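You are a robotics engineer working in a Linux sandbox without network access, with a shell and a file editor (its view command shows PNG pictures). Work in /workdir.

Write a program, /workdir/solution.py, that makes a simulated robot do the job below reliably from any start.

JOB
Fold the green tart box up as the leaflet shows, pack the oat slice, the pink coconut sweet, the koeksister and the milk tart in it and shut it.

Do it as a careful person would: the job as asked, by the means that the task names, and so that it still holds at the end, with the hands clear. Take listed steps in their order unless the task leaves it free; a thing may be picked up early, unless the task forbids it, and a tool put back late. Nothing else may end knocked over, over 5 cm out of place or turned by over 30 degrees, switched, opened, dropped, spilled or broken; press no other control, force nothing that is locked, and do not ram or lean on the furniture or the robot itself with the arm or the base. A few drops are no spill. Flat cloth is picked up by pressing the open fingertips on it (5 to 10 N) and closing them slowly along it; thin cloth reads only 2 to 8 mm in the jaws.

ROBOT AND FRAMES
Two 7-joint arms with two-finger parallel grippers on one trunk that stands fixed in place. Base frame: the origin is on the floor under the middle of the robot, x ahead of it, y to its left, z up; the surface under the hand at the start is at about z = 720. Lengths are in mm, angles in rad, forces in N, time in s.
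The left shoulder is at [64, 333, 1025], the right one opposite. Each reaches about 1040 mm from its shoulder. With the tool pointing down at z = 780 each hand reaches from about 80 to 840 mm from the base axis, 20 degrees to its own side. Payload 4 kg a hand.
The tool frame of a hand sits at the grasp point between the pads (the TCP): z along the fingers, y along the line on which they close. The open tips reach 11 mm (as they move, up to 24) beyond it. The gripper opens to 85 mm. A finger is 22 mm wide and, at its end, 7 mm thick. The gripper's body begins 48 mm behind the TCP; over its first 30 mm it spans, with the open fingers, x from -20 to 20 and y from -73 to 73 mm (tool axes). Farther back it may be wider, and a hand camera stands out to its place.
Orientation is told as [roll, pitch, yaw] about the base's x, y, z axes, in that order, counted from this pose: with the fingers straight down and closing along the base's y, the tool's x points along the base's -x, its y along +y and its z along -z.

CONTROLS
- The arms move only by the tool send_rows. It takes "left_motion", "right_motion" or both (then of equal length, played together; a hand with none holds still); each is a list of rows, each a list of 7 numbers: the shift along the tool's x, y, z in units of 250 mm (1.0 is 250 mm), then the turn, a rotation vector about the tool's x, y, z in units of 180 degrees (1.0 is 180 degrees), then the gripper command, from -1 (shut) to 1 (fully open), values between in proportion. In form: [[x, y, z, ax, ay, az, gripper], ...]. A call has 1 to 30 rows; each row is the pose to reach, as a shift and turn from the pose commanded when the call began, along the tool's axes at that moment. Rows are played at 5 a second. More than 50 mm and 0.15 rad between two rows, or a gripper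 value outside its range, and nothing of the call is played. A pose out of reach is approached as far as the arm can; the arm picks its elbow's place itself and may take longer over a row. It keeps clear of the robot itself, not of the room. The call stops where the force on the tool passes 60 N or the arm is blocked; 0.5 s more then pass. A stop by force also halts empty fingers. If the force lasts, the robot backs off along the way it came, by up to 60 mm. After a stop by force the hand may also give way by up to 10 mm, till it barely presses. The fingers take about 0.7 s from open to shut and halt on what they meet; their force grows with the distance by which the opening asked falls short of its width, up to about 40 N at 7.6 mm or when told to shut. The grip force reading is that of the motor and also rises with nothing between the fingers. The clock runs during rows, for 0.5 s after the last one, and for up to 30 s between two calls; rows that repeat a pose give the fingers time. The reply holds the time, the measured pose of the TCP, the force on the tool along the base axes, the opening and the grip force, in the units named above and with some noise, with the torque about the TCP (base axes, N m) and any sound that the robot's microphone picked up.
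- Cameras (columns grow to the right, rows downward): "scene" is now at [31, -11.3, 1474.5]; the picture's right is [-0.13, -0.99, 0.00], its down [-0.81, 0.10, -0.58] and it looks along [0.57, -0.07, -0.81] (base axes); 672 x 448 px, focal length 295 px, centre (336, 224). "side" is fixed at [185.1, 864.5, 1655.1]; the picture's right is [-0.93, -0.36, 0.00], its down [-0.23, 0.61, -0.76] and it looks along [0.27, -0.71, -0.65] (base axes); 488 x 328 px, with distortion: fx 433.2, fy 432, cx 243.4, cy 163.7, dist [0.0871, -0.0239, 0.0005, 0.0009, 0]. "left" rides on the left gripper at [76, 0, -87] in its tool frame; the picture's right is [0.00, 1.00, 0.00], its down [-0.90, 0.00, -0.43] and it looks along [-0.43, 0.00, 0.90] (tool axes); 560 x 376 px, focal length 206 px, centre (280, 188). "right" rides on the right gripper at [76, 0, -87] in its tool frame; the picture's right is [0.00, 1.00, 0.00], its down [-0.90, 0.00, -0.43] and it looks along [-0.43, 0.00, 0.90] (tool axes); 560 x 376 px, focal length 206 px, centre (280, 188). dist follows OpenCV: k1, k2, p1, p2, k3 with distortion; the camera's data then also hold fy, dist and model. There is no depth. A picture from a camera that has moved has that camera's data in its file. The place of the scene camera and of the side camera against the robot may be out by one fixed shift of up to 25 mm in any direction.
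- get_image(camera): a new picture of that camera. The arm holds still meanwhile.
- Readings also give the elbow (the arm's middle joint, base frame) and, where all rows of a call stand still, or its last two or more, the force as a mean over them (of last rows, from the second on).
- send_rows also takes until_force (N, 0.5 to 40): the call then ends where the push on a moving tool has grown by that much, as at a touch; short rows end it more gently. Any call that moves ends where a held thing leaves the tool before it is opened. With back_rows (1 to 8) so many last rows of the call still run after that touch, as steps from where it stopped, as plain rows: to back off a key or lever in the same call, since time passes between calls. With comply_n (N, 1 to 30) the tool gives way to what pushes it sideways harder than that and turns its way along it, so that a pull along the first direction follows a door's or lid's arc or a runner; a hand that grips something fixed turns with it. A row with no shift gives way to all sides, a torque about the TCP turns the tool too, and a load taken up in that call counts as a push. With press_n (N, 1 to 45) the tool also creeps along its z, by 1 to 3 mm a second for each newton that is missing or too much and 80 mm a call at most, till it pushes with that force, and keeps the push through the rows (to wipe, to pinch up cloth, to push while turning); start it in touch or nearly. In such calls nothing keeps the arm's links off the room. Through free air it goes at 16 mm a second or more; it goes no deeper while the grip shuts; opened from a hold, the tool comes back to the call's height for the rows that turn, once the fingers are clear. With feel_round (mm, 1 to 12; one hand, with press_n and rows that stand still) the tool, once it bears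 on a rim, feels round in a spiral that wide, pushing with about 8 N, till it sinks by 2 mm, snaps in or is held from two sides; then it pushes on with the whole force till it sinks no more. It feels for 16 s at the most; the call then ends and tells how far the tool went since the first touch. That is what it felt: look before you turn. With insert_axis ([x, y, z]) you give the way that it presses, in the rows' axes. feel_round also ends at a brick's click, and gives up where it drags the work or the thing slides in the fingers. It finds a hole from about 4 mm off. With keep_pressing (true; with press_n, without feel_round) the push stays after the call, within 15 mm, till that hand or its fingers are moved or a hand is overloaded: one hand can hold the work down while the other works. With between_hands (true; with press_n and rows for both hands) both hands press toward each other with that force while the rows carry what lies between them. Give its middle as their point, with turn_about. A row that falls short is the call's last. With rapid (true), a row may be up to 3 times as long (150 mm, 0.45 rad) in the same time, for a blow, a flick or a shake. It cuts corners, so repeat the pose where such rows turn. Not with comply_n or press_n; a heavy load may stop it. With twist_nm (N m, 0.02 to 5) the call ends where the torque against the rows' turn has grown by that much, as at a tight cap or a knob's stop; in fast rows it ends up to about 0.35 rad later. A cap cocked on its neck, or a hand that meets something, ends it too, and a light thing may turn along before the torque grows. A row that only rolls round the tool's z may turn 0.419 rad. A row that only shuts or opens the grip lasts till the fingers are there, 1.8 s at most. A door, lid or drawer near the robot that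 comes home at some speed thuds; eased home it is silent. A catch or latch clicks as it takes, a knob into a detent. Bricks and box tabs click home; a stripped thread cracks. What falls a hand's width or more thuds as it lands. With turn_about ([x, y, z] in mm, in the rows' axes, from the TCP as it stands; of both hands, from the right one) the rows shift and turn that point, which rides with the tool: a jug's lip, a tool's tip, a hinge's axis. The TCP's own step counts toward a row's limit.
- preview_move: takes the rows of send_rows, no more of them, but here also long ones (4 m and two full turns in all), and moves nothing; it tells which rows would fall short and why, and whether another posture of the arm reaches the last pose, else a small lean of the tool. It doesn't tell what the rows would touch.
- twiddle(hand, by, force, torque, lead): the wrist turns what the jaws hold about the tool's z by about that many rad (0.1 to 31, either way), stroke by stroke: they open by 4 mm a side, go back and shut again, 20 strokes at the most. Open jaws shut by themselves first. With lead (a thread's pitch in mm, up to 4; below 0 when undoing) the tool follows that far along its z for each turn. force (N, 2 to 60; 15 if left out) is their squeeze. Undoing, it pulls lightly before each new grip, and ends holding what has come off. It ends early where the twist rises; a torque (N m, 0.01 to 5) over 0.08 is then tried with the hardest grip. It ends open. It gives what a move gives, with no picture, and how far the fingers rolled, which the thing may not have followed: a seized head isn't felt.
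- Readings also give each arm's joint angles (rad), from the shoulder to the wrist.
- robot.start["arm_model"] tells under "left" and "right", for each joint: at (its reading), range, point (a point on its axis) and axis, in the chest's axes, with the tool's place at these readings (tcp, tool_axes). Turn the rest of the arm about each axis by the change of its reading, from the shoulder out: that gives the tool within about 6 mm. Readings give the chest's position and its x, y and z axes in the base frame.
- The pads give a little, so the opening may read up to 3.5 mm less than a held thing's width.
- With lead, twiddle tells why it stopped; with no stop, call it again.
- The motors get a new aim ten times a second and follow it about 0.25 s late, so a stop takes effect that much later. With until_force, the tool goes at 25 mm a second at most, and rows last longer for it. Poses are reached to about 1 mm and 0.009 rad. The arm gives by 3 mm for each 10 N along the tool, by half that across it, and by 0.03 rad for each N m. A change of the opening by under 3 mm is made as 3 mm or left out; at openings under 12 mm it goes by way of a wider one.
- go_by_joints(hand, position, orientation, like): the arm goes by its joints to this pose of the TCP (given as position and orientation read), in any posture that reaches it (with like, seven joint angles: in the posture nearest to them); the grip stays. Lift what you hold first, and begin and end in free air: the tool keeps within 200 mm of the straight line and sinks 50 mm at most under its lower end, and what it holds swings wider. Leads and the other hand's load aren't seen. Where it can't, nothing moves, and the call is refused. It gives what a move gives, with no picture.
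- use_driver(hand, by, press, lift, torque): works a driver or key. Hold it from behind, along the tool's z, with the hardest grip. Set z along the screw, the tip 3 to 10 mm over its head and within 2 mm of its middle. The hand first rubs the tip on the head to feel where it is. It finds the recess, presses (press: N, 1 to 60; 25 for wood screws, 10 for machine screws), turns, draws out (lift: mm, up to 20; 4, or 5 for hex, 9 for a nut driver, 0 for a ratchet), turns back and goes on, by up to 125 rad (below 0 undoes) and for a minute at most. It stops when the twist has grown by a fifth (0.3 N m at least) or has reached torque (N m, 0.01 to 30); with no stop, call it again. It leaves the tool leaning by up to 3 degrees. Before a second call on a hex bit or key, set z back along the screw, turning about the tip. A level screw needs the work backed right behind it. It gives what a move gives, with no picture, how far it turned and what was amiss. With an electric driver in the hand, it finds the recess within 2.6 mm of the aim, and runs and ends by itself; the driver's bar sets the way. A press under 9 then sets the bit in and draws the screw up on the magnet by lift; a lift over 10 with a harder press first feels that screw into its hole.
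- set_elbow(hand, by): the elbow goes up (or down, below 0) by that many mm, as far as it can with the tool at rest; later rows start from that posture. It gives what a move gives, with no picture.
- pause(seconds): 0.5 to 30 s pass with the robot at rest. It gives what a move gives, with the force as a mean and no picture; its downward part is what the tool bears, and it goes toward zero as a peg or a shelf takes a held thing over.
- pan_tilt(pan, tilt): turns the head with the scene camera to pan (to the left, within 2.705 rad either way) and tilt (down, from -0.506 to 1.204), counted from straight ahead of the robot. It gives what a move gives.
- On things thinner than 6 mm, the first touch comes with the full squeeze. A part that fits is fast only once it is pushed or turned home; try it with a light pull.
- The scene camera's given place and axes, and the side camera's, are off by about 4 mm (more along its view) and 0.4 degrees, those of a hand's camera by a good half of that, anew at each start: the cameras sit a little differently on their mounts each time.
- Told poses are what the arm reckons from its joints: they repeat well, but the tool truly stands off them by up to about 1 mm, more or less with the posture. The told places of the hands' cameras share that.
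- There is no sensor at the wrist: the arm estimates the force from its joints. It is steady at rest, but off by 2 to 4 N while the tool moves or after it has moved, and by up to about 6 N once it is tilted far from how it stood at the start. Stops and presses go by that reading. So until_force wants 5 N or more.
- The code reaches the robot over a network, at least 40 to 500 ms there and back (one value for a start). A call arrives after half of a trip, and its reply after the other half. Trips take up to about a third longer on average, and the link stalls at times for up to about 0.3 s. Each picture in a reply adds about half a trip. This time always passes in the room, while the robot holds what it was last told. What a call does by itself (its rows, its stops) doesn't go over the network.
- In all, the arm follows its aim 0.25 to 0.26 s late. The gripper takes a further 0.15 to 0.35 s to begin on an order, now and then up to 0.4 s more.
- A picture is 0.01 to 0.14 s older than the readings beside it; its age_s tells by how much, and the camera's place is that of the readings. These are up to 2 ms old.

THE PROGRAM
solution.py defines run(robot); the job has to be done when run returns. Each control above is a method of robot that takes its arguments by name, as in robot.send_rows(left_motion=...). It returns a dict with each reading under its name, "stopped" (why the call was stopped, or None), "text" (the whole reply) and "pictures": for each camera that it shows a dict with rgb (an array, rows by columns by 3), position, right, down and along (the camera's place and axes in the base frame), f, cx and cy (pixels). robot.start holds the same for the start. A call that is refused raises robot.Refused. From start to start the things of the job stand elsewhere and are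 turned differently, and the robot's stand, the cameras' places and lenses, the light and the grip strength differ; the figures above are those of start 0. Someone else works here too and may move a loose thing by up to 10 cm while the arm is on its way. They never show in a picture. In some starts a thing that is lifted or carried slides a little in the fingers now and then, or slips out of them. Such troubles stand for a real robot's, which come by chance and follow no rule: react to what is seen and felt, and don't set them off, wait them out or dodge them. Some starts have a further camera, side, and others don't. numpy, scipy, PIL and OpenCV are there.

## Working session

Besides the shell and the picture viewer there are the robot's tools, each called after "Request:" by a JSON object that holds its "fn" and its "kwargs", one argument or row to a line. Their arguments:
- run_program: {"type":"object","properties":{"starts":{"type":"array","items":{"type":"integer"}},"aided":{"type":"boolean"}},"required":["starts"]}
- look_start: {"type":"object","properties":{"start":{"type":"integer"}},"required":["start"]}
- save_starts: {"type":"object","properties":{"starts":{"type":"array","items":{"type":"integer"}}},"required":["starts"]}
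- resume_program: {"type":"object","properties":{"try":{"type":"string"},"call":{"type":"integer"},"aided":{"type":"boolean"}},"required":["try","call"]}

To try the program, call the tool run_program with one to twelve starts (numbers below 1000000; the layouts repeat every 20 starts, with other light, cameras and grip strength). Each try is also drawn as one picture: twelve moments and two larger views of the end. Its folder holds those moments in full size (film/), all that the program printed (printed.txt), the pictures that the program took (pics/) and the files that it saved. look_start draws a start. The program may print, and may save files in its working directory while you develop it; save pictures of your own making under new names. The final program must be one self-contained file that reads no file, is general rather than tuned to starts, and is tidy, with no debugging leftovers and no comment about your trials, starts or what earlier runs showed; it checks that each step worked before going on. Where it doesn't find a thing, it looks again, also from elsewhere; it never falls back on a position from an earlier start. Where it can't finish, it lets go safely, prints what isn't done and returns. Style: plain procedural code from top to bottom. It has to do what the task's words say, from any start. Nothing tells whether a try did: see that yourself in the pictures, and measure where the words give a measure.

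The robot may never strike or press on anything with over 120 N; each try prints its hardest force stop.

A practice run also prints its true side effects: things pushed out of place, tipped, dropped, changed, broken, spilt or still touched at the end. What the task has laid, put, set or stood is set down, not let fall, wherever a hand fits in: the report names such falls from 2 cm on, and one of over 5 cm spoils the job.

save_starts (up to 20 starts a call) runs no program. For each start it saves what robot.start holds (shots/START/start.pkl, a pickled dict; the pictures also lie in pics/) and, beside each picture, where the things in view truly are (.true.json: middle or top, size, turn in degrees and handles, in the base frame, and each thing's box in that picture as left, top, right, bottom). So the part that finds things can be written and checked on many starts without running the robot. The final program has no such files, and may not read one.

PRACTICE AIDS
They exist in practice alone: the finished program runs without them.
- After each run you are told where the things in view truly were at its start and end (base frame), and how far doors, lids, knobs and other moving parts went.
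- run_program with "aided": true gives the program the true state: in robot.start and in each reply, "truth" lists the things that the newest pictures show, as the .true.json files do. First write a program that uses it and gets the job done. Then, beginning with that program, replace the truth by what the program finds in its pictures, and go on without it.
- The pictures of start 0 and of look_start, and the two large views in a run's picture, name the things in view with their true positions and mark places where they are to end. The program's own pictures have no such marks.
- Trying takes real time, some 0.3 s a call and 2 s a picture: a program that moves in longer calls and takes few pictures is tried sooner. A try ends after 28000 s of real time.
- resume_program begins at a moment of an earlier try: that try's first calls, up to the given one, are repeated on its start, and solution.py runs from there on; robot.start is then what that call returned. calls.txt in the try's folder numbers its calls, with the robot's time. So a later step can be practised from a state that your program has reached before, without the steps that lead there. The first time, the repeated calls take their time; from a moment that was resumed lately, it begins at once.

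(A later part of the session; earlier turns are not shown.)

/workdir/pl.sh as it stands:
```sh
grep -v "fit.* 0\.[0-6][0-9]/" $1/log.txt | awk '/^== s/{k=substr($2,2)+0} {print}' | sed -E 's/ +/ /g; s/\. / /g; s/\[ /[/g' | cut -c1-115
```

Request:
{"fn": "run_program", "kwargs": {
  "starts": [41,42,43,44,45,46,47,55],
  "aided": true
}}

```text
start 41: the program ran to its end; ended at 1037 s after 440 calls; force stops 0; side effects: milk tart was let fall 5 cm into its place; picture: runs/085_start41/film.png
truly, at the start (base frame, mm): green tart box middle [600.0, -29.0, 721.0], turned 0.0 degrees; oat slice middle [566.0, -348.0, 739.0], turned -105.0 degrees; green tart box inside top [600.0, -27.0, 723.0], turned 0.0 degrees; pink coconut sweet middle [501.0, -336.0, 740.0], turned -93.0 degrees; koeksister middle [629.0, -359.0, 740.0], turned -96.0 degrees; milk tart middle [697.0, -372.0, 740.0], turned -100.0 degrees; green tart box left side middle [483.0, -29.0, 721.0], turned to 0.0 degrees (shut 90.0, open 0.0); green tart box left back ear middle [483.0, 93.0, 721.0], turned to 0.0 degrees (shut 90.0, open 0.0); green tart box back wall middle [600.0, 93.0, 721.0], turned to -0.0 degrees (shut 90.0, open 0.0); green tart box left front ear middle [483.0, -151.0, 721.0], turned to -0.0 degrees (shut 90.0, open 0.0); green tart box left lid wing middle [493.0, 214.0, 721.0], turned to 0.0 degrees (shut 90.0, open 0.0); cake board middle [601.0, -354.0, 725.0], turned -100.0 degrees; green tart box front wall middle [600.0, -151.0, 721.0], turned to -0.0 degrees (shut 90.0, open 0.0); green tart box wall top middle [600.0, -180.0, 721.0], turned to -0.0 degrees (shut 90.0, open 0.0); green tart box lid middle [600.0, 210.0, 721.0], turned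 to 0.0 degrees (shut 90.0, open 0.0); green tart box right side middle [717.0, -29.0, 721.0], turned to 0.0 degrees (shut 90.0, open 0.0)
truly, at the end (base frame, mm): green tart box middle [598.0, -35.0, 721.0], turned 0.0 degrees; oat slice middle [627.0, 15.0, 732.0], turned -89.0 degrees; green tart box inside top [598.0, -33.0, 723.0], turned 0.0 degrees; pink coconut sweet middle [566.0, 20.0, 733.0], turned -90.0 degrees; koeksister middle [562.0, -63.0, 733.0], turned -89.0 degrees; green tart box wall top middle [599.0, -128.0, 773.0], turned to 86.5 degrees (shut 90.0, open 0.0); green tart box front wall middle [599.0, -131.0, 747.0], turned to 89.4 degrees (shut 90.0, open 0.0); green tart box lid flap middle [599.0, -120.0, 752.0], turned to 87.3 degrees (shut 90.0, open 0.0); green tart box inner wall middle [599.0, -124.0, 748.0], turned to 92.7 degrees (shut 90.0, open 0.0); green tart box right front ear middle [661.0, -128.0, 747.0], turned to 89.6 degrees (shut 90.0, open 0.0); green tart box left front ear middle [537.0, -128.0, 747.0], turned to 89.6 degrees (shut 90.0, open 0.0); cake board middle [601.0, -354.0, 725.0], turned -100.0 degrees; green tart box lid middle [598.0, -27.0, 773.0], turned to 92.3 degrees (shut 90.0, open 0.0); green tart box right lid wing middle [685.0, -31.0, 753.0], turned to 91.1 degrees (shut 90.0, open 0.0); green tart box left lid wing middle [512.0, -31.0, 753.0], turned to 91.4 degrees (shut 90.0, open 0.0); green tart box right side middle [690.0, -34.0, 747.0], turned to 89.2 degrees (shut 90.0, open 0.0)
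truly, parts that move: green tart box left side turns from 90 (shut) to 0 (open) degrees: 0 at the start, 0 to 139.6 on the way, 90.7 at the end; green tart box left back ear turns from 90 (shut) to 0 (open) degrees: 0 at the start, -10.4 to 150.3 on the way, 89.5 at the end; green tart box back wall turns from 90 (shut) to 0 (open) degrees: -0 at the start, -0.2 to 90.5 on the way, 87.5 at the end; green tart box left front ear turns from 90 (shut) to 0 (open) degrees: -0 at the start, -10.4 to 150.5 on the way, 89.6 at the end; green tart box left lid wing turns from 90 (shut) to 0 (open) degrees: 0 at the start, 0 to 154.3 on the way, 91.4 at the end; green tart box front wall turns from 90 (shut) to 0 (open) degrees: -0 at the start, -0 to 90.7 on the way, 89.4 at the end; green tart box wall top turns from 90 (shut) to 0 (open) degrees: -0 at the start, -0.4 to 91.3 on the way, 86.5 at the end; green tart box lid turns from 90 (shut) to 0 (open) degrees: 0 at the start, 0 to 92.3 on the way, 92.3 at the end
The box is folded, packed and shut.

start 42: the program ran to its end; ended at 1069 s after 405 calls; force stops 0; side effects: none; picture: runs/085_start42/film.png
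truly, at the start (base frame, mm): green tart box middle [600.0, -29.0, 721.0], turned 0.0 degrees; oat slice middle [566.0, -355.0, 739.0], turned -98.0 degrees; green tart box inside top [600.0, -27.0, 723.0], turned 0.0 degrees; pink coconut sweet middle [501.0, -351.0, 740.0], turned -86.0 degrees; koeksister middle [630.0, -359.0, 740.0], turned -89.0 degrees; milk tart middle [700.0, -363.0, 740.0], turned -93.0 degrees; green tart box left side middle [483.0, -29.0, 721.0], turned to 0.0 degrees (shut 90.0, open 0.0); green tart box left back ear middle [483.0, 93.0, 721.0], turned to 0.0 degrees (shut 90.0, open 0.0); green tart box left front ear middle [483.0, -151.0, 721.0], turned to -0.0 degrees (shut 90.0, open 0.0); green tart box back wall middle [600.0, 94.0, 721.0], turned to -0.0 degrees (shut 90.0, open 0.0); green tart box left lid wing middle [493.0, 214.0, 721.0], turned to 0.0 degrees (shut 90.0, open 0.0); cake board middle [602.0, -358.0, 725.0], turned -93.0 degrees; green tart box front wall middle [600.0, -151.0, 721.0], turned to -0.0 degrees (shut 90.0, open 0.0); green tart box wall top middle [600.0, -180.0, 721.0], turned to -0.0 degrees (shut 90.0, open 0.0); green tart box inner wall middle [600.0, -208.0, 721.0], turned to 0.0 degrees (shut 90.0, open 0.0); green tart box lid middle [600.0, 211.0, 721.0], turned to 0.0 degrees (shut 90.0, open 0.0)
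truly, at the end (base frame, mm): green tart box middle [600.0, -34.0, 721.0], turned 0.0 degrees; oat slice middle [628.0, 15.0, 732.0], turned -90.0 degrees; green tart box inside top [600.0, -33.0, 723.0], turned 0.0 degrees; pink coconut sweet middle [567.0, 20.0, 733.0], turned -90.0 degrees; koeksister middle [561.0, -63.0, 733.0], turned -91.0 degrees; milk tart middle [621.0, -73.0, 733.0], turned -93.0 degrees; green tart box wall top middle [599.0, -128.0, 773.0], turned to 85.8 degrees (shut 90.0, open 0.0); green tart box front wall middle [599.0, -131.0, 747.0], turned to 89.4 degrees (shut 90.0, open 0.0); green tart box lid flap middle [599.0, -120.0, 753.0], turned to 87.7 degrees (shut 90.0, open 0.0); green tart box inner wall middle [599.0, -124.0, 748.0], turned to 93.4 degrees (shut 90.0, open 0.0); green tart box right front ear middle [662.0, -128.0, 747.0], turned to 89.6 degrees (shut 90.0, open 0.0); green tart box left front ear middle [537.0, -128.0, 747.0], turned to 89.6 degrees (shut 90.0, open 0.0); cake board middle [602.0, -358.0, 725.0], turned -93.0 degrees; green tart box lid middle [600.0, -27.0, 773.0], turned to 91.9 degrees (shut 90.0, open 0.0); green tart box left lid wing middle [513.0, -31.0, 753.0], turned to 91.9 degrees (shut 90.0, open 0.0); green tart box right lid wing middle [686.0, -31.0, 753.0], turned to 91.3 degrees (shut 90.0, open 0.0)
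truly, parts that move: green tart box left side turns from 90 (shut) to 0 (open) degrees: 0 at the start, 0 to 138.3 on the way, 90.1 at the end; green tart box left back ear turns from 90 (shut) to 0 (open) degrees: 0 at the start, -7.6 to 150.5 on the way, 89.5 at the end; green tart box left front ear turns from 90 (shut) to 0 (open) degrees: -0 at the start, -7.7 to 150.3 on the way, 89.6 at the end; green tart box back wall turns from 90 (shut) to 0 (open) degrees: -0 at the start, -0.1 to 90.5 on the way, 87.6 at the end; green tart box left lid wing turns from 90 (shut) to 0 (open) degrees: 0 at the start, -0.1 to 154.9 on the way, 91.9 at the end; green tart box front wall turns from 90 (shut) to 0 (open) degrees: -0 at the start, -0 to 90.7 on the way, 89.4 at the end; green tart box wall top turns from 90 (shut) to 0 (open) degrees: -0 at the start, -0 to 90.9 on the way, 85.8 at the end; green tart box inner wall turns from 90 (shut) to 0 (open) degrees: 0 at the start, 0 to 129.1 on the way, 93.4 at the end
The box is folded, packed and shut.

start 43: the program ran to its end; ended at 941 s after 406 calls; force stops 0; side effects: none; picture: runs/085_start43/film.png
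truly, at the start (base frame, mm): green tart box middle [600.0, -29.0, 721.0], turned 0.0 degrees; oat slice middle [565.0, -355.0, 739.0], turned -98.0 degrees; green tart box inside top [600.0, -27.0, 723.0], turned 0.0 degrees; pink coconut sweet middle [499.0, -352.0, 740.0], turned -86.0 degrees; koeksister middle [629.0, -359.0, 740.0], turned -89.0 degrees; milk tart middle [699.0, -363.0, 740.0], turned -93.0 degrees; green tart box left side middle [483.0, -29.0, 721.0], turned to 0.0 degrees (shut 90.0, open 0.0); green tart box left back ear middle [483.0, 93.0, 721.0], turned to 0.0 degrees (shut 90.0, open 0.0); cake board middle [601.0, -357.0, 725.0], turned -93.0 degrees; green tart box left front ear middle [483.0, -151.0, 721.0], turned to -0.0 degrees (shut 90.0, open 0.0); green tart box left lid wing middle [493.0, 214.0, 721.0], turned to 0.0 degrees (shut 90.0, open 0.0); green tart box back wall middle [600.0, 93.0, 721.0], turned to -0.0 degrees (shut 90.0, open 0.0); green tart box front wall middle [600.0, -151.0, 721.0], turned to -0.0 degrees (shut 90.0, open 0.0); green tart box wall top middle [600.0, -180.0, 721.0], turned to -0.0 degrees (shut 90.0, open 0.0); green tart box lid middle [600.0, 210.0, 721.0], turned to 0.0 degrees (shut 90.0, open 0.0); green tart box inner wall middle [600.0, -208.0, 721.0], turned to 0.0 degrees (shut 90.0, open 0.0)
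truly, at the end (base frame, mm): green tart box middle [599.0, -34.0, 721.0], turned 0.0 degrees; oat slice middle [626.0, 17.0, 732.0], turned -89.0 degrees; green tart box inside top [599.0, -32.0, 723.0], turned 0.0 degrees; pink coconut sweet middle [565.0, 21.0, 733.0], turned -89.0 degrees; koeksister middle [561.0, -63.0, 733.0], turned -91.0 degrees; milk tart middle [621.0, -71.0, 733.0], turned -97.0 degrees; green tart box wall top middle [599.0, -128.0, 773.0], turned to 84.4 degrees (shut 90.0, open 0.0); green tart box front wall middle [600.0, -131.0, 747.0], turned to 89.5 degrees (shut 90.0, open 0.0); green tart box lid flap middle [599.0, -119.0, 752.0], turned to 87.4 degrees (shut 90.0, open 0.0); green tart box inner wall middle [599.0, -124.0, 748.0], turned to 94.7 degrees (shut 90.0, open 0.0); green tart box right front ear middle [662.0, -127.0, 747.0], turned to 89.6 degrees (shut 90.0, open 0.0); green tart box left front ear middle [537.0, -128.0, 747.0], turned to 89.6 degrees (shut 90.0, open 0.0); cake board middle [601.0, -357.0, 725.0], turned -93.0 degrees; green tart box lid middle [599.0, -27.0, 773.0], turned to 92.3 degrees (shut 90.0, open 0.0); green tart box right lid wing middle [685.0, -30.0, 753.0], turned to 91.3 degrees (shut 90.0, open 0.0); green tart box left lid wing middle [512.0, -31.0, 753.0], turned to 91.5 degrees (shut 90.0, open 0.0)
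truly, parts that move: green tart box left side turns from 90 (shut) to 0 (open) degrees: 0 at the start, 0 to 139.1 on the way, 89.2 at the end; green tart box left back ear turns from 90 (shut) to 0 (open) degrees: 0 at the start, -9.4 to 149.4 on the way, 89.5 at the end; green tart box left front ear turns from 90 (shut) to 0 (open) degrees: -0 at the start, -9.5 to 150.7 on the way, 89.6 at the end; green tart box left lid wing turns from 90 (shut) to 0 (open) degrees: 0 at the start, 0 to 154.8 on the way, 91.5 at the end; green tart box back wall turns from 90 (shut) to 0 (open) degrees: -0 at the start, -0.1 to 90.5 on the way, 87.5 at the end; green tart box front wall turns from 90 (shut) to 0 (open) degrees: -0 at the start, -0 to 90.7 on the way, 89.5 at the end; green tart box wall top turns from 90 (shut) to 0 (open) degrees: -0 at the start, -0 to 90.2 on the way, 84.4 at the end; green tart box lid turns from 90 (shut) to 0 (open) degrees: 0 at the start, 0 to 92.3 on the way, 92.3 at the end
The box is folded, packed and shut.

start 44: the program ran to its end; ended at 929 s after 406 calls; force stops 0; side effects: none; picture: runs/085_start44/film.png
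truly, at the start (base frame, mm): green tart box middle [600.0, -29.0, 721.0], turned 0.0 degrees; oat slice middle [561.0, -341.0, 739.0], turned -103.0 degrees; green tart box inside top [600.0, -27.0, 723.0], turned 0.0 degrees; pink coconut sweet middle [496.0, -332.0, 740.0], turned -91.0 degrees; koeksister middle [625.0, -350.0, 740.0], turned -94.0 degrees; milk tart middle [694.0, -359.0, 740.0], turned -98.0 degrees; cake board middle [597.0, -346.0, 725.0], turned -98.0 degrees; green tart box left back ear middle [483.0, 93.0, 721.0], turned to 0.0 degrees (shut 90.0, open 0.0); green tart box inner wall middle [600.0, -208.0, 721.0], turned to 0.0 degrees (shut 90.0, open 0.0); green tart box left side middle [483.0, -29.0, 721.0], turned to 0.0 degrees (shut 90.0, open 0.0); green tart box left lid wing middle [493.0, 214.0, 721.0], turned to 0.0 degrees (shut 90.0, open 0.0); green tart box back wall middle [600.0, 93.0, 721.0], turned to -0.0 degrees (shut 90.0, open 0.0); green tart box wall top middle [600.0, -180.0, 721.0], turned to -0.0 degrees (shut 90.0, open 0.0); green tart box left front ear middle [483.0, -151.0, 721.0], turned to -0.0 degrees (shut 90.0, open 0.0); green tart box front wall middle [600.0, -151.0, 721.0], turned to -0.0 degrees (shut 90.0, open 0.0); green tart box lid middle [600.0, 210.0, 721.0], turned to 0.0 degrees (shut 90.0, open 0.0)
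truly, at the end (base frame, mm): green tart box middle [597.0, -33.0, 721.0], turned 0.0 degrees; oat slice middle [627.0, 15.0, 732.0], turned -90.0 degrees; green tart box inside top [597.0, -32.0, 723.0], turned 0.0 degrees; pink coconut sweet middle [565.0, 21.0, 733.0], turned -90.0 degrees; koeksister middle [561.0, -64.0, 733.0], turned -89.0 degrees; milk tart middle [621.0, -71.0, 733.0], turned -98.0 degrees; green tart box wall top middle [597.0, -127.0, 773.0], turned to 86.2 degrees (shut 90.0, open 0.0); green tart box front wall middle [597.0, -130.0, 747.0], turned to 89.4 degrees (shut 90.0, open 0.0); green tart box lid flap middle [597.0, -119.0, 753.0], turned to 87.5 degrees (shut 90.0, open 0.0); green tart box inner wall middle [597.0, -123.0, 748.0], turned to 92.9 degrees (shut 90.0, open 0.0); green tart box right front ear middle [660.0, -127.0, 747.0], turned to 89.6 degrees (shut 90.0, open 0.0); green tart box left front ear middle [536.0, -127.0, 746.0], turned to 89.6 degrees (shut 90.0, open 0.0); cake board middle [597.0, -346.0, 725.0], turned -98.0 degrees; green tart box lid middle [597.0, -26.0, 773.0], turned to 92.1 degrees (shut 90.0, open 0.0); green tart box right lid wing middle [684.0, -30.0, 753.0], turned to 91.2 degrees (shut 90.0, open 0.0); green tart box left lid wing middle [511.0, -30.0, 753.0], turned to 91.2 degrees (shut 90.0, open 0.0)
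truly, parts that move: green tart box left back ear turns from 90 (shut) to 0 (open) degrees: 0 at the start, -9.3 to 150.1 on the way, 89.5 at the end; green tart box inner wall turns from 90 (shut) to 0 (open) degrees: 0 at the start, 0 to 131 on the way, 92.9 at the end; green tart box left side turns from 90 (shut) to 0 (open) degrees: 0 at the start, 0 to 139.1 on the way, 91.1 at the end; green tart box left lid wing turns from 90 (shut) to 0 (open) degrees: 0 at the start, 0 to 154.1 on the way, 91.2 at the end; green tart box back wall turns from 90 (shut) to 0 (open) degrees: -0 at the start, -0.2 to 90.5 on the way, 87.5 at the end; green tart box wall top turns from 90 (shut) to 0 (open) degrees: -0 at the start, -0.1 to 91.1 on the way, 86.2 at the end; green tart box left front ear turns from 90 (shut) to 0 (open) degrees: -0 at the start, -9.3 to 150.1 on the way, 89.6 at the end; green tart box front wall turns from 90 (shut) to 0 (open) degrees: -0 at the start, -0 to 90.7 on the way, 89.4 at the end
#354 SUM shifted {'y': np.float64(-19.24310490705999)}  B599,-28,0
#381 SUM shifted {'y': np.float64(-18.961818447012185)} l=14 lf=66 llw=91 rlw=92 B599,-28,0
The box is folded, packed and shut.

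start 45: the program ran to its end; ended at 991 s after 407 calls; force stops 0; side effects: none; picture: runs/085_start45/film.png
truly, at the start (base frame, mm): green tart box middle [600.0, -29.0, 721.0], turned 0.0 degrees; oat slice middle [551.0, -349.0, 739.0], turned -99.0 degrees; green tart box inside top [600.0, -27.0, 723.0], turned 0.0 degrees; pink coconut sweet middle [486.0, -345.0, 740.0], turned -87.0 degrees; koeksister middle [615.0, -354.0, 740.0], turned -90.0 degrees; milk tart middle [685.0, -359.0, 740.0], turned -94.0 degrees; green tart box left back ear middle [483.0, 93.0, 721.0], turned to 0.0 degrees (shut 90.0, open 0.0); green tart box left side middle [483.0, -29.0, 721.0], turned to 0.0 degrees (shut 90.0, open 0.0); cake board middle [587.0, -352.0, 725.0], turned -94.0 degrees; green tart box left lid wing middle [493.0, 214.0, 721.0], turned to 0.0 degrees (shut 90.0, open 0.0); green tart box left front ear middle [483.0, -151.0, 721.0], turned to -0.0 degrees (shut 90.0, open 0.0); green tart box back wall middle [600.0, 94.0, 721.0], turned to -0.0 degrees (shut 90.0, open 0.0); green tart box inner wall middle [600.0, -208.0, 721.0], turned to 0.0 degrees (shut 90.0, open 0.0); green tart box lid middle [600.0, 211.0, 721.0], turned to 0.0 degrees (shut 90.0, open 0.0); green tart box front wall middle [600.0, -151.0, 721.0], turned to -0.0 degrees (shut 90.0, open 0.0); green tart box wall top middle [600.0, -180.0, 721.0], turned to -0.0 degrees (shut 90.0, open 0.0)
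truly, at the end (base frame, mm): green tart box middle [599.0, -35.0, 721.0], turned 0.0 degrees; oat slice middle [630.0, 15.0, 732.0], turned -91.0 degrees; green tart box inside top [599.0, -33.0, 723.0], turned 0.0 degrees; pink coconut sweet middle [569.0, 20.0, 733.0], turned -90.0 degrees; koeksister middle [563.0, -61.0, 733.0], turned -92.0 degrees; milk tart middle [623.0, -72.0, 733.0], turned -94.0 degrees; green tart box wall top middle [598.0, -128.0, 773.0], turned to 89.6 degrees (shut 90.0, open 0.0); green tart box front wall middle [598.0, -132.0, 747.0], turned to 89.4 degrees (shut 90.0, open 0.0); green tart box lid flap middle [598.0, -120.0, 752.0], turned to 87.4 degrees (shut 90.0, open 0.0); green tart box inner wall middle [598.0, -125.0, 747.0], turned to 89.6 degrees (shut 90.0, open 0.0); green tart box right front ear middle [661.0, -129.0, 747.0], turned to 89.6 degrees (shut 90.0, open 0.0); green tart box left front ear middle [537.0, -128.0, 746.0], turned to 89.6 degrees (shut 90.0, open 0.0); cake board middle [587.0, -352.0, 725.0], turned -94.0 degrees; green tart box lid middle [599.0, -28.0, 773.0], turned to 92.2 degrees (shut 90.0, open 0.0); green tart box right lid wing middle [686.0, -32.0, 753.0], turned to 90.4 degrees (shut 90.0, open 0.0); green tart box left lid wing middle [512.0, -31.0, 753.0], turned to 90.5 degrees (shut 90.0, open 0.0)
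truly, parts that move: green tart box left back ear turns from 90 (shut) to 0 (open) degrees: 0 at the start, -10.2 to 150.4 on the way, 89.5 at the end; green tart box left side turns from 90 (shut) to 0 (open) degrees: 0 at the start, 0 to 139.5 on the way, 91 at the end; green tart box left lid wing turns from 90 (shut) to 0 (open) degrees: 0 at the start, -0.5 to 153 on the way, 90.5 at the end; green tart box left front ear turns from 90 (shut) to 0 (open) degrees: -0 at the start, -10.3 to 149.8 on the way, 89.6 at the end; green tart box back wall turns from 90 (shut) to 0 (open) degrees: -0 at the start, -0.2 to 90.5 on the way, 87.5 at the end; green tart box inner wall turns from 90 (shut) to 0 (open) degrees: 0 at the start, 0 to 130 on the way, 89.6 at the end; green tart box lid turns from 90 (shut) to 0 (open) degrees: 0 at the start, 0 to 92.2 on the way, 92.2 at the end; green tart box front wall turns from 90 (shut) to 0 (open) degrees: -0 at the start, -0 to 90.6 on the way, 89.4 at the end
The box is folded, packed and shut.

start 46: the program ran to its end; ended at 1047 s after 408 calls; force stops 0; side effects: none; picture: runs/085_start46/film.png
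truly, at the start (base frame, mm): green tart box middle [600.0, -29.0, 721.0], turned 0.0 degrees; oat slice middle [556.0, -327.0, 739.0], turned -96.0 degrees; green tart box inside top [600.0, -27.0, 723.0], turned 0.0 degrees; pink coconut sweet middle [490.0, -326.0, 740.0], turned -84.0 degrees; koeksister middle [620.0, -328.0, 740.0], turned -87.0 degrees; milk tart middle [690.0, -330.0, 740.0], turned -91.0 degrees; cake board middle [592.0, -328.0, 725.0], turned -91.0 degrees; green tart box inner wall middle [600.0, -208.0, 721.0], turned to 0.0 degrees (shut 90.0, open 0.0); green tart box wall top middle [600.0, -180.0, 721.0], turned to -0.0 degrees (shut 90.0, open 0.0); green tart box left side middle [483.0, -29.0, 721.0], turned to 0.0 degrees (shut 90.0, open 0.0); green tart box left back ear middle [483.0, 93.0, 721.0], turned to 0.0 degrees (shut 90.0, open 0.0); green tart box front wall middle [600.0, -151.0, 721.0], turned to -0.0 degrees (shut 90.0, open 0.0); green tart box left front ear middle [483.0, -151.0, 721.0], turned to -0.0 degrees (shut 90.0, open 0.0); green tart box right front ear middle [717.0, -151.0, 721.0], turned to -0.0 degrees (shut 90.0, open 0.0); green tart box left lid wing middle [493.0, 214.0, 721.0], turned to 0.0 degrees (shut 90.0, open 0.0); green tart box back wall middle [600.0, 93.0, 721.0], turned to -0.0 degrees (shut 90.0, open 0.0)
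truly, at the end (base frame, mm): green tart box middle [599.0, -34.0, 721.0], turned 0.0 degrees; oat slice middle [626.0, 16.0, 732.0], turned -90.0 degrees; green tart box inside top [599.0, -32.0, 723.0], turned 0.0 degrees; pink coconut sweet middle [565.0, 21.0, 733.0], turned -89.0 degrees; koeksister middle [561.0, -64.0, 733.0], turned -90.0 degrees; milk tart middle [622.0, -72.0, 733.0], turned -91.0 degrees; green tart box wall top middle [600.0, -128.0, 773.0], turned to 86.6 degrees (shut 90.0, open 0.0); green tart box front wall middle [600.0, -131.0, 747.0], turned to 89.4 degrees (shut 90.0, open 0.0); green tart box lid flap middle [600.0, -119.0, 753.0], turned to 87.7 degrees (shut 90.0, open 0.0); green tart box inner wall middle [600.0, -124.0, 748.0], turned to 92.6 degrees (shut 90.0, open 0.0); green tart box right front ear middle [662.0, -127.0, 747.0], turned to 89.6 degrees (shut 90.0, open 0.0); green tart box left front ear middle [538.0, -128.0, 747.0], turned to 89.6 degrees (shut 90.0, open 0.0); cake board middle [592.0, -328.0, 725.0], turned -91.0 degrees; green tart box lid middle [599.0, -27.0, 773.0], turned to 91.9 degrees (shut 90.0, open 0.0); green tart box left lid wing middle [513.0, -31.0, 753.0], turned to 92.3 degrees (shut 90.0, open 0.0); green tart box right lid wing middle [685.0, -30.0, 753.0], turned to 92.2 degrees (shut 90.0, open 0.0)
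truly, parts that move: green tart box inner wall turns from 90 (shut) to 0 (open) degrees: 0 at the start, 0 to 132.2 on the way, 92.6 at the end; green tart box wall top turns from 90 (shut) to 0 (open) degrees: -0 at the start, -0.1 to 92.6 on the way, 86.6 at the end; green tart box left side turns from 90 (shut) to 0 (open) degrees: 0 at the start, 0 to 138.9 on the way, 90.2 at the end; green tart box left back ear turns from 90 (shut) to 0 (open) degrees: 0 at the start, -8.9 to 150.4 on the way, 89.5 at the end; green tart box front wall turns from 90 (shut) to 0 (open) degrees: -0 at the start, -0 to 90.7 on the way, 89.4 at the end; green tart box left front ear turns from 90 (shut) to 0 (open) degrees: -0 at the start, -8.9 to 150.3 on the way, 89.6 at the end; green tart box right front ear turns from 90 (shut) to 0 (open) degrees: -0 at the start, -3.2 to 150.1 on the way, 89.6 at the end; green tart box left lid wing turns from 90 (shut) to 0 (open) degrees: 0 at the start, 0 to 155.3 on the way, 92.3 at the end
The box is folded, packed and shut.

start 47: the program ran to its end; ended at 914 s after 408 calls; force stops 0; side effects: none; picture: runs/085_start47/film.png
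truly, at the start (base frame, mm): green tart box middle [600.0, -29.0, 721.0], turned 0.0 degrees; oat slice middle [568.0, -354.0, 739.0], turned -92.0 degrees; green tart box inside top [600.0, -27.0, 723.0], turned 0.0 degrees; pink coconut sweet middle [502.0, -357.0, 740.0], turned -80.0 degrees; koeksister middle [632.0, -350.0, 740.0], turned -83.0 degrees; milk tart middle [702.0, -347.0, 740.0], turned -87.0 degrees; cake board middle [604.0, -352.0, 725.0], turned -87.0 degrees; green tart box left side middle [483.0, -29.0, 721.0], turned to 0.0 degrees (shut 90.0, open 0.0); green tart box left back ear middle [483.0, 93.0, 721.0], turned to 0.0 degrees (shut 90.0, open 0.0); green tart box left front ear middle [483.0, -151.0, 721.0], turned to -0.0 degrees (shut 90.0, open 0.0); green tart box left lid wing middle [493.0, 214.0, 721.0], turned to 0.0 degrees (shut 90.0, open 0.0); green tart box back wall middle [600.0, 94.0, 721.0], turned to -0.0 degrees (shut 90.0, open 0.0); green tart box inner wall middle [600.0, -208.0, 721.0], turned to 0.0 degrees (shut 90.0, open 0.0); green tart box wall top middle [600.0, -180.0, 721.0], turned to -0.0 degrees (shut 90.0, open 0.0); green tart box front wall middle [600.0, -151.0, 721.0], turned to -0.0 degrees (shut 90.0, open 0.0); green tart box lid middle [600.0, 211.0, 721.0], turned to 0.0 degrees (shut 90.0, open 0.0)
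truly, at the end (base frame, mm): green tart box middle [598.0, -34.0, 721.0], turned 0.0 degrees; oat slice middle [626.0, 16.0, 732.0], turned -89.0 degrees; green tart box inside top [598.0, -32.0, 723.0], turned 0.0 degrees; pink coconut sweet middle [564.0, 22.0, 733.0], turned -90.0 degrees; koeksister middle [560.0, -61.0, 733.0], turned -91.0 degrees; milk tart middle [620.0, -72.0, 733.0], turned -87.0 degrees; green tart box wall top middle [598.0, -127.0, 773.0], turned to 86.7 degrees (shut 90.0, open 0.0); green tart box front wall middle [598.0, -130.0, 747.0], turned to 89.4 degrees (shut 90.0, open 0.0); green tart box lid flap middle [598.0, -119.0, 752.0], turned to 87.4 degrees (shut 90.0, open 0.0); green tart box inner wall middle [598.0, -123.0, 748.0], turned to 92.5 degrees (shut 90.0, open 0.0); green tart box right front ear middle [661.0, -127.0, 747.0], turned to 89.6 degrees (shut 90.0, open 0.0); green tart box left front ear middle [536.0, -127.0, 747.0], turned to 89.6 degrees (shut 90.0, open 0.0); cake board middle [604.0, -352.0, 725.0], turned -87.0 degrees; green tart box lid middle [598.0, -26.0, 773.0], turned to 92.3 degrees (shut 90.0, open 0.0); green tart box right lid wing middle [685.0, -30.0, 753.0], turned to 90.9 degrees (shut 90.0, open 0.0); green tart box left lid wing middle [511.0, -30.0, 753.0], turned to 90.3 degrees (shut 90.0, open 0.0)
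truly, parts that move: green tart box left side turns from 90 (shut) to 0 (open) degrees: 0 at the start, 0 to 138.9 on the way, 89.2 at the end; green tart box left back ear turns from 90 (shut) to 0 (open) degrees: 0 at the start, -9 to 150.3 on the way, 89.4 at the end; green tart box left front ear turns from 90 (shut) to 0 (open) degrees: -0 at the start, -9 to 150.1 on the way, 89.6 at the end; green tart box left lid wing turns from 90 (shut) to 0 (open) degrees: 0 at the start, -0.1 to 153 on the way, 90.3 at the end; green tart box back wall turns from 90 (shut) to 0 (open) degrees: -0 at the start, -0.1 to 90.5 on the way, 87.5 at the end; green tart box inner wall turns from 90 (shut) to 0 (open) degrees: 0 at the start, 0 to 133.5 on the way, 92.5 at the end; green tart box wall top turns from 90 (shut) to 0 (open) degrees: -0 at the start, -0 to 90.9 on the way, 86.7 at the end; green tart box front wall turns from 90 (shut) to 0 (open) degrees: -0 at the start, -0 to 90.6 on the way, 89.4 at the end
The box is folded, packed and shut.

start 55: the program ran to its end; ended at 966 s after 408 calls; force stops 0; side effects: none; picture: runs/085_start55/film.png
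truly, at the start (base frame, mm): green tart box middle [600.0, -29.0, 721.0], turned 0.0 degrees; oat slice middle [562.0, -351.0, 739.0], turned -89.0 degrees; green tart box inside top [600.0, -27.0, 723.0], turned 0.0 degrees; pink coconut sweet middle [496.0, -358.0, 740.0], turned -77.0 degrees; koeksister middle [625.0, -344.0, 740.0], turned -80.0 degrees; milk tart middle [695.0, -337.0, 740.0], turned -84.0 degrees; green tart box left back ear middle [483.0, 93.0, 721.0], turned to 0.0 degrees (shut 90.0, open 0.0); green tart box back wall middle [600.0, 93.0, 721.0], turned to -0.0 degrees (shut 90.0, open 0.0); green tart box left side middle [483.0, -29.0, 721.0], turned to 0.0 degrees (shut 90.0, open 0.0); green tart box lid middle [600.0, 210.0, 721.0], turned to 0.0 degrees (shut 90.0, open 0.0); green tart box left lid wing middle [493.0, 214.0, 721.0], turned to 0.0 degrees (shut 90.0, open 0.0); green tart box right back ear middle [717.0, 93.0, 721.0], turned to 0.0 degrees (shut 90.0, open 0.0); green tart box right side middle [717.0, -29.0, 721.0], turned to 0.0 degrees (shut 90.0, open 0.0); cake board middle [598.0, -347.0, 725.0], turned -84.0 degrees; green tart box front wall middle [600.0, -151.0, 721.0], turned to -0.0 degrees (shut 90.0, open 0.0); green tart box left front ear middle [483.0, -151.0, 721.0], turned to -0.0 degrees (shut 90.0, open 0.0)
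truly, at the end (base frame, mm): green tart box middle [599.0, -38.0, 721.0], turned 0.0 degrees; oat slice middle [627.0, 10.0, 732.0], turned -90.0 degrees; green tart box inside top [599.0, -36.0, 723.0], turned 0.0 degrees; pink coconut sweet middle [567.0, 16.0, 733.0], turned -90.0 degrees; koeksister middle [560.0, -67.0, 733.0], turned -91.0 degrees; milk tart middle [620.0, -77.0, 733.0], turned -84.0 degrees; green tart box wall top middle [599.0, -131.0, 773.0], turned to 90.3 degrees (shut 90.0, open 0.0); green tart box front wall middle [598.0, -135.0, 747.0], turned to 89.4 degrees (shut 90.0, open 0.0); green tart box lid flap middle [599.0, -123.0, 751.0], turned to 87.2 degrees (shut 90.0, open 0.0); green tart box inner wall middle [599.0, -127.0, 747.0], turned to 88.9 degrees (shut 90.0, open 0.0); green tart box right front ear middle [661.0, -131.0, 747.0], turned to 89.6 degrees (shut 90.0, open 0.0); green tart box left front ear middle [537.0, -131.0, 747.0], turned to 89.6 degrees (shut 90.0, open 0.0); cake board middle [598.0, -347.0, 725.0], turned -84.0 degrees; green tart box lid middle [599.0, -31.0, 772.0], turned to 92.5 degrees (shut 90.0, open 0.0); green tart box right lid wing middle [686.0, -34.0, 752.0], turned to 90.7 degrees (shut 90.0, open 0.0); green tart box left lid wing middle [512.0, -33.0, 752.0], turned to 90.2 degrees (shut 90.0, open 0.0)
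truly, parts that move: green tart box left back ear turns from 90 (shut) to 0 (open) degrees: 0 at the start, -8.4 to 151 on the way, 89.5 at the end; green tart box back wall turns from 90 (shut) to 0 (open) degrees: -0 at the start, -0.2 to 90.5 on the way, 87.5 at the end; green tart box left side turns from 90 (shut) to 0 (open) degrees: 0 at the start, 0 to 138.7 on the way, 90.6 at the end; green tart box lid turns from 90 (shut) to 0 (open) degrees: 0 at the start, 0 to 92.5 on the way, 92.5 at the end; green tart box left lid wing turns from 90 (shut) to 0 (open) degrees: 0 at the start, 0 to 152.5 on the way, 90.2 at the end; green tart box right back ear turns from 90 (shut) to 0 (open) degrees: 0 at the start, -2.5 to 150.2 on the way, 89.4 at the end; green tart box right side turns from 90 (shut) to 0 (open) degrees: 0 at the start, 0 to 135.7 on the way, 89.7 at the end; green tart box front wall turns from 90 (shut) to 0 (open) degrees: -0 at the start, -0 to 90.7 on the way, 89.4 at the end
#219 SUM shifted {'y': np.float64(-25.616010308494438)} | r 1,-99,22 F-0,-3,0 w9.6 lf=1 B599,-31,0
The box is folded, packed and shut.
```

```bash
cd /workdir; sh pl.sh runs/085_start41 | awk '/== s10/{p=1} p' | head -80; echo; sh pl.sh runs/085_start44 | awk '/== s9/{p=1} p' | head -70
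```

```text
== s10 #361 t856
#368 seen n376 600.4,-29.2,0.2 (599,-30,0) bw 40(nan) l 16(14)
#373 fit milk 0.84/0.53 [97.2 -344.2 10 ] y90 p0 true [95.3 -343.2 10 ] t0
#373 grasp 90 [0 0 0.] 5.0 B599,-30,0
#377 fit milk 0.99/0.70 [96 -343 10.] y90 p0 true [95.3 -343.2 10 ] t0
#379 down 0.0 | r 96,-343,12 F0,-0,1 w72.3 B599,-30,0
#380 grip | r 96,-343,11 F0,0,2 w53.5 B599,-30,0
 ! #382 stopped in row 6 (right hand): the held thing left the tool
#394 fit milk 0.95/0.62 [29.2 -38.2 3 ] y90 p0 true [28.5 -37.9 3 ] t0
#394 fit oat 0.82/0.43 [29 48.5 3 ] y90 p0 true [27.8 49.1 3 ] t0
#394 fit pink 0.88/0.19 [-33 54 3.] y90 p0 true [-33.2 54.3 3 ] t0
#394 fit koek 0.99/0.42 [-35 -31.5 3 ] y90 p0 true [-36.5 -27.7 3 ] t0
#394 grasp 45 [5 6 0.] -1.3 B599,-30,0
#399 down 0.0 | r 28,-30,5 F1,0,0 w72.3 B599,-30,0
#400 grip | r 33,-35,5 F-0,-1,0 w53.1 B599,-30,0
#403 fit milk 0.91/0.47 [23.5 -27.5 61 ] y72 p-20 true [22.5 -37.9 67 ] t0
#405 set 0.0 | r 22,-32,5 F1,-1,1 w52.8 B599,-30,0
#408 fit milk 0.95/0.53 [22.2 -37.8 3 ] y90 p0 true [22.5 -36.9 3 ] t0
== s11 #408 t953
#415 seen n369 600.3,-29.2,0.2 (599,-30,0) bw 39(nan) l 16(14)
 ELBOW 417 [398.1, -386.1, 1268.8]
#419 behind | l -1,174,52 F3,-3,-1 | r -1,-108,30 F-0,-1,1 bw=41 l=14 llw=92 rlw=92 B599,-30,0
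#421 upright | l -0,93,88 F0,0,-2 | r -1,-108,30 F0,-2,1 bw=87 l=20 rlw=92 B599,-30,0
#422 35 | l 0,73,88 F1,1,-0 | r -0,-109,31 F0,-3,1 bw=90 l=35 rlw=92 B599,-31,0
#423 58 | l -0,56,78 F1,2,1 | r -0,-109,31 F0,-3,2 bw=90 l=60 lf=66 B599,-30,0
== lowered #423 t982
#425 backed | l -0,74,54 F1,-1,3 w51.5 | r -1,-108,30 F0,-1,2 bw=90 l=73 lf=66 B599,-30,0
#427 tucked | l 0,77,53 F0,4,1 w51.5 | r 0,-89,83 F1,-6,2 bw=86 l=78 lf=103 B599,-30,0
#428 entered | l 1,75,47 F2,6,3 w52.5 | r 1,-92,58 F-1,-5,3 bw=87 l=85 lf=107 B599,-30,0
#429 caught | l -0,72,47 F1,1,3 w50.2 | r 0,-65,106 F0,-1,2 bw=87 l=86 lf=91 rlw=91 B598,-34,0
#431 down | l -0,72,46 F2,0,0 w49.2 | r -0,-69,55 F0,-2,3 bw=88 l=92 lf=88 B598,-35,0
#440 seen n442 599.4,-34.5,0.3 (598,-35,0) bw 86(nan) l 92(92) lf 88(87)
== s12 #440 t1036
The box is folded, packed and shut.

== s9 #320 t758
#327 seen n316 600.0,-27.2,0.2 (599,-28,0) bw 41(nan) l 15(14)
#332 fit koek 1.00/0.50 [23.2 -321.2 10 ] y87 p0 true [23.9 -322.8 10 ] t0
#332 fit oat 0.73/0.98 [96.5 -329.5 10 ] y105 p0 true [29.1 48.1 3 ] t0
#332 fit milk 0.98/0.73 [93.5 -331 10 ] y90 p0 true [92.9 -332.1 10 ] t0
#332 grasp 87 [0 0 0.] 5.0 B599,-28,0
#336 fit koek 0.99/0.48 [24 -320.5 10 ] y87 p0 true [23.9 -322.8 10 ] t0
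#338 down 0.0 | r 24,-321,10 F-1,-1,2 w46.7 B599,-28,0
#339 grip | r 24,-321,11 F-0,-1,0 w28.9 B599,-28,0
#342 fit koek 0.99/0.69 [-36.2 -30.8 67 ] y92 p0 true [-36.1 -31.6 67 ] t0
#344 set 0.0 | r -36,-30,4 F-2,-0,1 w28.9 B599,-28,0
#347 fit koek 0.99/0.50 [-35.8 -29.8 3 ] y91 p0 true [-36.1 -31.6 3 ] t0
== s10 #347 t801
#354 SUM shifted {'y': np.float64(-19.24310490705999)} B599,-28,0
#354 seen n311 600.2,-27.0,0.2 (599,-28,0) bw 41(nan) l 15(14)
#359 fit milk 0.98/0.71 [93.2 -331.8 10 ] y90 p0 true [92.6 -332.4 10 ] t0
#359 fit oat 0.73/0.98 [96.5 -330.5 10 ] y102 p0 true [29 47.9 3 ] t0
#359 grasp 90 [0 0 0.] 5.0 B599,-28,0
#363 fit milk 1.00/0.73 [92.5 -331 10 ] y90 p0 true [92.6 -332.4 10 ] t0
#365 down 0.0 | r 92,-331,10 F-2,-1,1 w72.1 B599,-28,0
#366 grip | r 92,-331,11 F-2,-2,-2 w53.2 B599,-28,0
#369 fit milk 0.99/0.55 [23 -26.5 61 ] y85 p-20 true [21.7 -40.1 68 ] t0
#371 set 0.0 | r 22,-38,5 F-2,-2,-0 w53.2 B599,-28,0
#374 fit milk 0.99/0.75 [22.2 -37.8 3 ] y90 p0 true [22.7 -39.1 3 ] t0
== s11 #374 t844
#381 SUM shifted {'y': np.float64(-18.961818447012185)} l=14 lf=66 llw=91 rlw=92 B599,-28,0
#381 seen n318 600.3,-27.3,0.3 (599,-28,0) bw 40(nan) l 15(14)
#385 behind | l -0,175,52 F-1,0,1 | r 0,-108,30 F-2,-3,0 bw=41 l=14 llw=91 rlw=92 B599,-28,0
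#387 upright | l 0,94,88 F-2,0,-1 | r 0,-109,30 F-2,-4,0 bw=86 l=20 rlw=92 B599,-28,0
#388 35 | l 0,74,88 F-2,3,0 | r 0,-109,30 F-2,-6,0 bw=90 l=35 rlw=92 B598,-29,0
#389 58 | l -0,56,78 F-2,1,1 | r 0,-109,30 F-2,-6,0 bw=90 l=59 lf=66 B598,-29,0
== lowered #389 t874
#391 backed | l -0,76,54 F-1,-0,2 w51.3 | r -0,-108,30 F-2,-3,0 bw=90 l=73 lf=66 B598,-28,0
#393 tucked | l 0,78,53 F-2,4,1 w51.6 | r 0,-89,82 F-4,-7,1 bw=86 l=78 lf=103 B598,-28,0
#394 entered | l 1,76,47 F-2,6,4 w52.1 | r 1,-92,57 F-2,-5,2 bw=87 l=85 lf=106 B599,-28,0
#395 caught | l 0,73,46 F-0,1,1 w50.8 | r 0,-67,105 F-2,-2,-1 bw=87 l=86 lf=91 rlw=91 B597,-33,0
#397 down | l 0,73,46 F-0,1,1 w50.8 | r 0,-69,55 F-2,1,1 bw=88 l=92 lf=88 B597,-33,0
#406 seen n389 598.2,-33.1,0.3 (597,-33,0) bw 86(nan) l 92(92) lf 88(88)
== s12 #406 t929
The box is folded, packed and shut.
```

View /workdir/runs/085_start41/film.png

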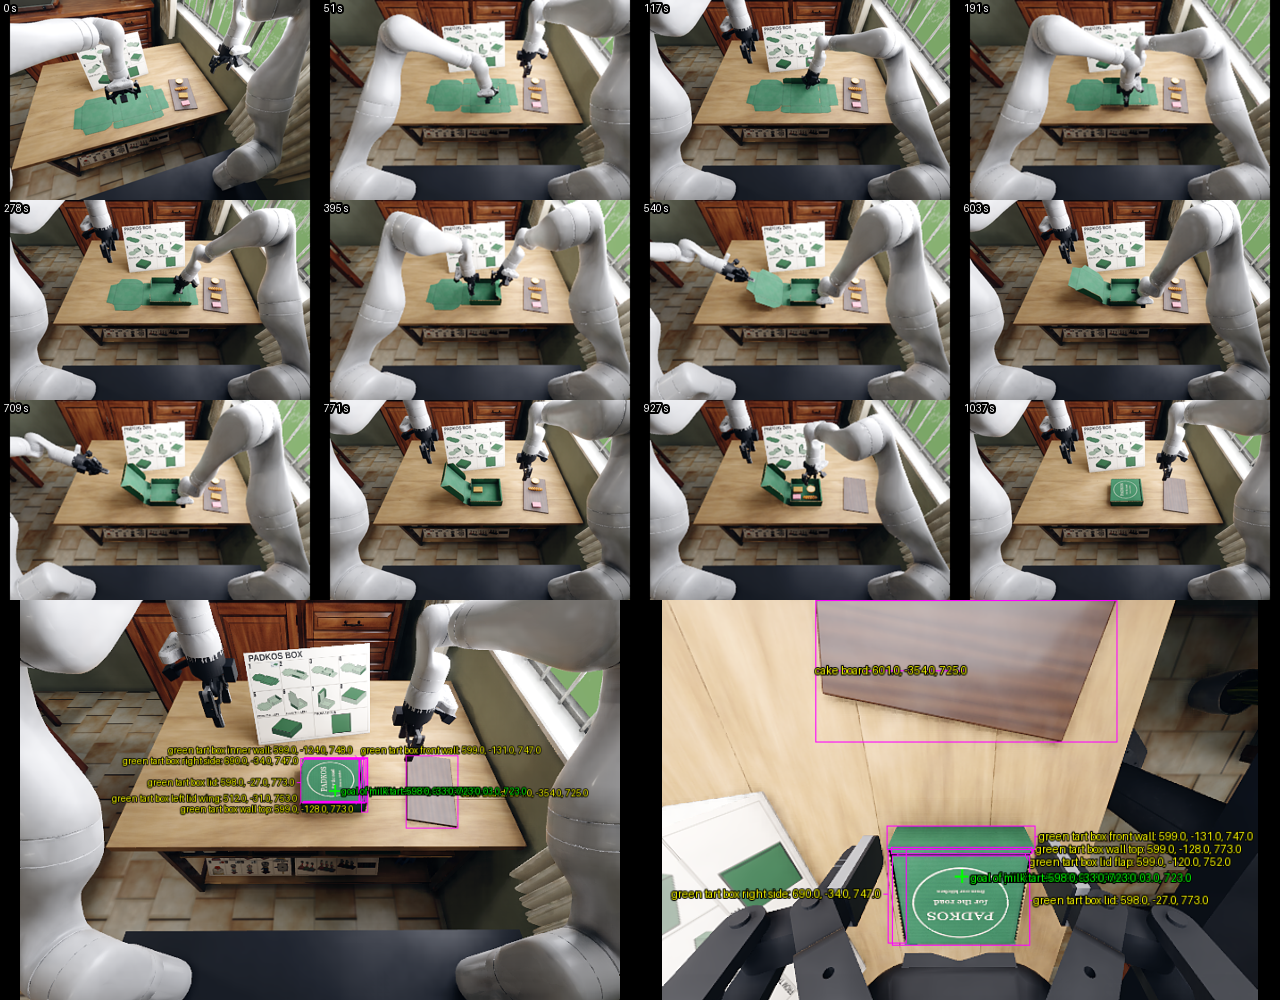

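```bash
cd /workdir && awk '/== s10/{p=1} p' runs/085_start41/log.txt | sed -n 6,22p | cut -c1-170; sed -n 378,388p runs/085_start41/calls.txt | cut -c1-220; grep -c "left the tool" runs/085_*/log.txt; for r in runs/085_*; do echo $r; awk '/== s7/{p=1} p' $r/log.txt | grep -B1 -A1 "left the tool" | cut -c1-110; done; cat pm.py
```

```text
#373   fit koek 0.40/0.37 [ 104.  -315.5   10. ] y43 p0 true [-36.5 -27.7   3. ] t0
#373 grasp 90 [0. 0. 0.] 5.0  B599,-30,0
#377   fit milk 0.99/0.70 [  96. -343.   10.] y90 p0 true [  95.3 -343.2   10. ] t0
#379 down 0.0 | r 96,-343,12 F0,-0,1 w72.3  B599,-30,0
#380 grip | r 96,-343,11 F0,0,2 w53.5  B599,-30,0
  ! #382 stopped in row 6 (right hand): the held thing left the tool
#384   fit milk 0.56/0.56 [ 36.  -19.5  58. ] y149 p-14 true [ 28.5 -37.9   3. ] t0
#389   fit milk 0.26/0.39 [ -98.2 -264.8    0. ] y90 p0 true [ 28.5 -37.9   3. ] t0
#394   fit milk 0.95/0.62 [ 29.2 -38.2   3. ] y90 p0 true [ 28.5 -37.9   3. ] t0
#394   fit oat  0.82/0.43 [29.  48.5  3. ] y90 p0 true [27.8 49.1  3. ] t0
#394   fit pink 0.88/0.19 [-33.  54.   3.] y90 p0 true [-33.2  54.3   3. ] t0
#394   fit koek 0.99/0.42 [-35.  -31.5   3. ] y90 p0 true [-36.5 -27.7   3. ] t0
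#394 grasp 45 [5. 6. 0.] -1.3  B599,-30,0
#399 down 0.0 | r 28,-30,5 F1,0,0 w72.3  B599,-30,0
#400 grip | r 33,-35,5 F-0,-1,0 w53.1  B599,-30,0
#403   fit milk 0.91/0.47 [ 23.5 -27.5  61. ] y72 p-20 true [ 22.5 -37.9  67. ] t0
#405 set 0.0 | r 22,-32,5 F1,-1,1 w52.8  B599,-30,0
378 875.6 s send_rows
379 879.1 s send_rows
380 885.3 s send_rows
381 886.5 s send_rows
382 888.3 s send_rows
383 891.1 s send_rows
384 891.2 s get_image
385 894.4 s send_rows
386 894.5 s get_image
387 896.7 s send_rows
388 896.8 s get_image
runs/085_start41/log.txt:1
runs/085_start42/log.txt:0
runs/085_start43/log.txt:0
runs/085_start44/log.txt:0
runs/085_start45/log.txt:1
runs/085_start46/log.txt:2
runs/085_start47/log.txt:2
runs/085_start55/log.txt:3
runs/085_start41
#380 grip | r 96,-343,11 F0,0,2 w53.5  B599,-30,0
  ! #382 stopped in row 6 (right hand): the held thing left the tool
#384   fit milk 0.56/0.56 [ 36.  -19.5  58. ] y149 p-14 true [ 28.5 -37.9   3. ] t0
runs/085_start42
runs/085_start43
runs/085_start44
runs/085_start45
runs/085_start46
#365 down 0.0 | r 88,-302,11 F0,-0,3 w71.6  B600,-28,0
  ! #366 stopped in row 24 (right hand): the held thing left the tool
#367 grip | r 88,-302,11 F0,-0,4 w54.1  B600,-28,0
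--
#394 tucked | l -0,77,53 F-1,4,4 w53.5 | r 0,-89,82 F0,-5,3 bw=86 l=78 lf=103 B600,-27,0
  ! #395 stopped in row 4 (left hand): the held thing left the tool
#396 entered | l 2,76,47 F-2,6,6 w50.2 | r 1,-92,58 F1,-5,3 bw=87 l=85 lf=108 B601,-28,0
runs/085_start47
#395 entered | l 1,76,46 F0,4,2 w52.0 | r -0,-92,56 F1,-3,-0 bw=87 l=85 lf=105 B599,-28,0
  ! #396 stopped in row 6 (left hand): the held thing left the tool
#397 caught | l 0,72,46 F0,-0,0 w50.4 | r 0,-66,105 F-0,-1,0 bw=87 l=85 lf=91 rlw=91 B598,-34,0
runs/085_start55
#365 down 0.0 | r 97,-304,11 F-1,0,2 w71.7  B599,-31,0
  ! #366 stopped in row 24 (right hand): the held thing left the tool
#367 grip | r 98,-304,11 F1,0,1 w54.1  B599,-31,0
--
#394 tucked | l 0,76,53 F-0,4,2 w52.8 | r 0,-89,82 F-0,-5,1 bw=86 l=78 lf=104 B599,-33,0
  ! #395 stopped in row 13 (left hand): the held thing left the tool
#396 entered | l 2,75,47 F-1,8,6 w50.9 | r 0,-92,57 F0,-3,0 bw=87 l=85 lf=108 B600,-33,0
import sys,pickle,glob,cv2,numpy as np
# usage: pm.py cols scale run:call[:cam] ...
cols=int(sys.argv[1]); sc=float(sys.argv[2]); ims=[]
for a in sys.argv[3:]:
    r,n,*c=a.split(':'); f=sorted(glob.glob(f'runs/{r}*/p{int(n):03d}_*.pkl'))[-1]
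    im=pickle.load(open(f,'rb'))['rgb'][:,:,::-1].copy()
    if c: x0,y0,x1,y1=map(int,c[0].split(',')); im=im[y0:y1,x0:x1]
    im=cv2.resize(im,None,fx=sc,fy=sc,interpolation=cv2.INTER_CUBIC if sc>1 else cv2.INTER_AREA)
    cv2.putText(im,f'{r[-7:]} {n}',(4,14),0,0.5,(0,255,255),1); ims.append(im)
H=max(i.shape[0] for i in ims);W=max(i.shape[1] for i in ims)
out=np.zeros((H*((len(ims)+cols-1)//cols),W*cols,3),np.uint8)
for k,im in enumerate(ims): out[k//cols*H:k//cols*H+im.shape[0],k%cols*W:k%cols*W+im.shape[1]]=im
cv2.imwrite('v/m.png',out)
```

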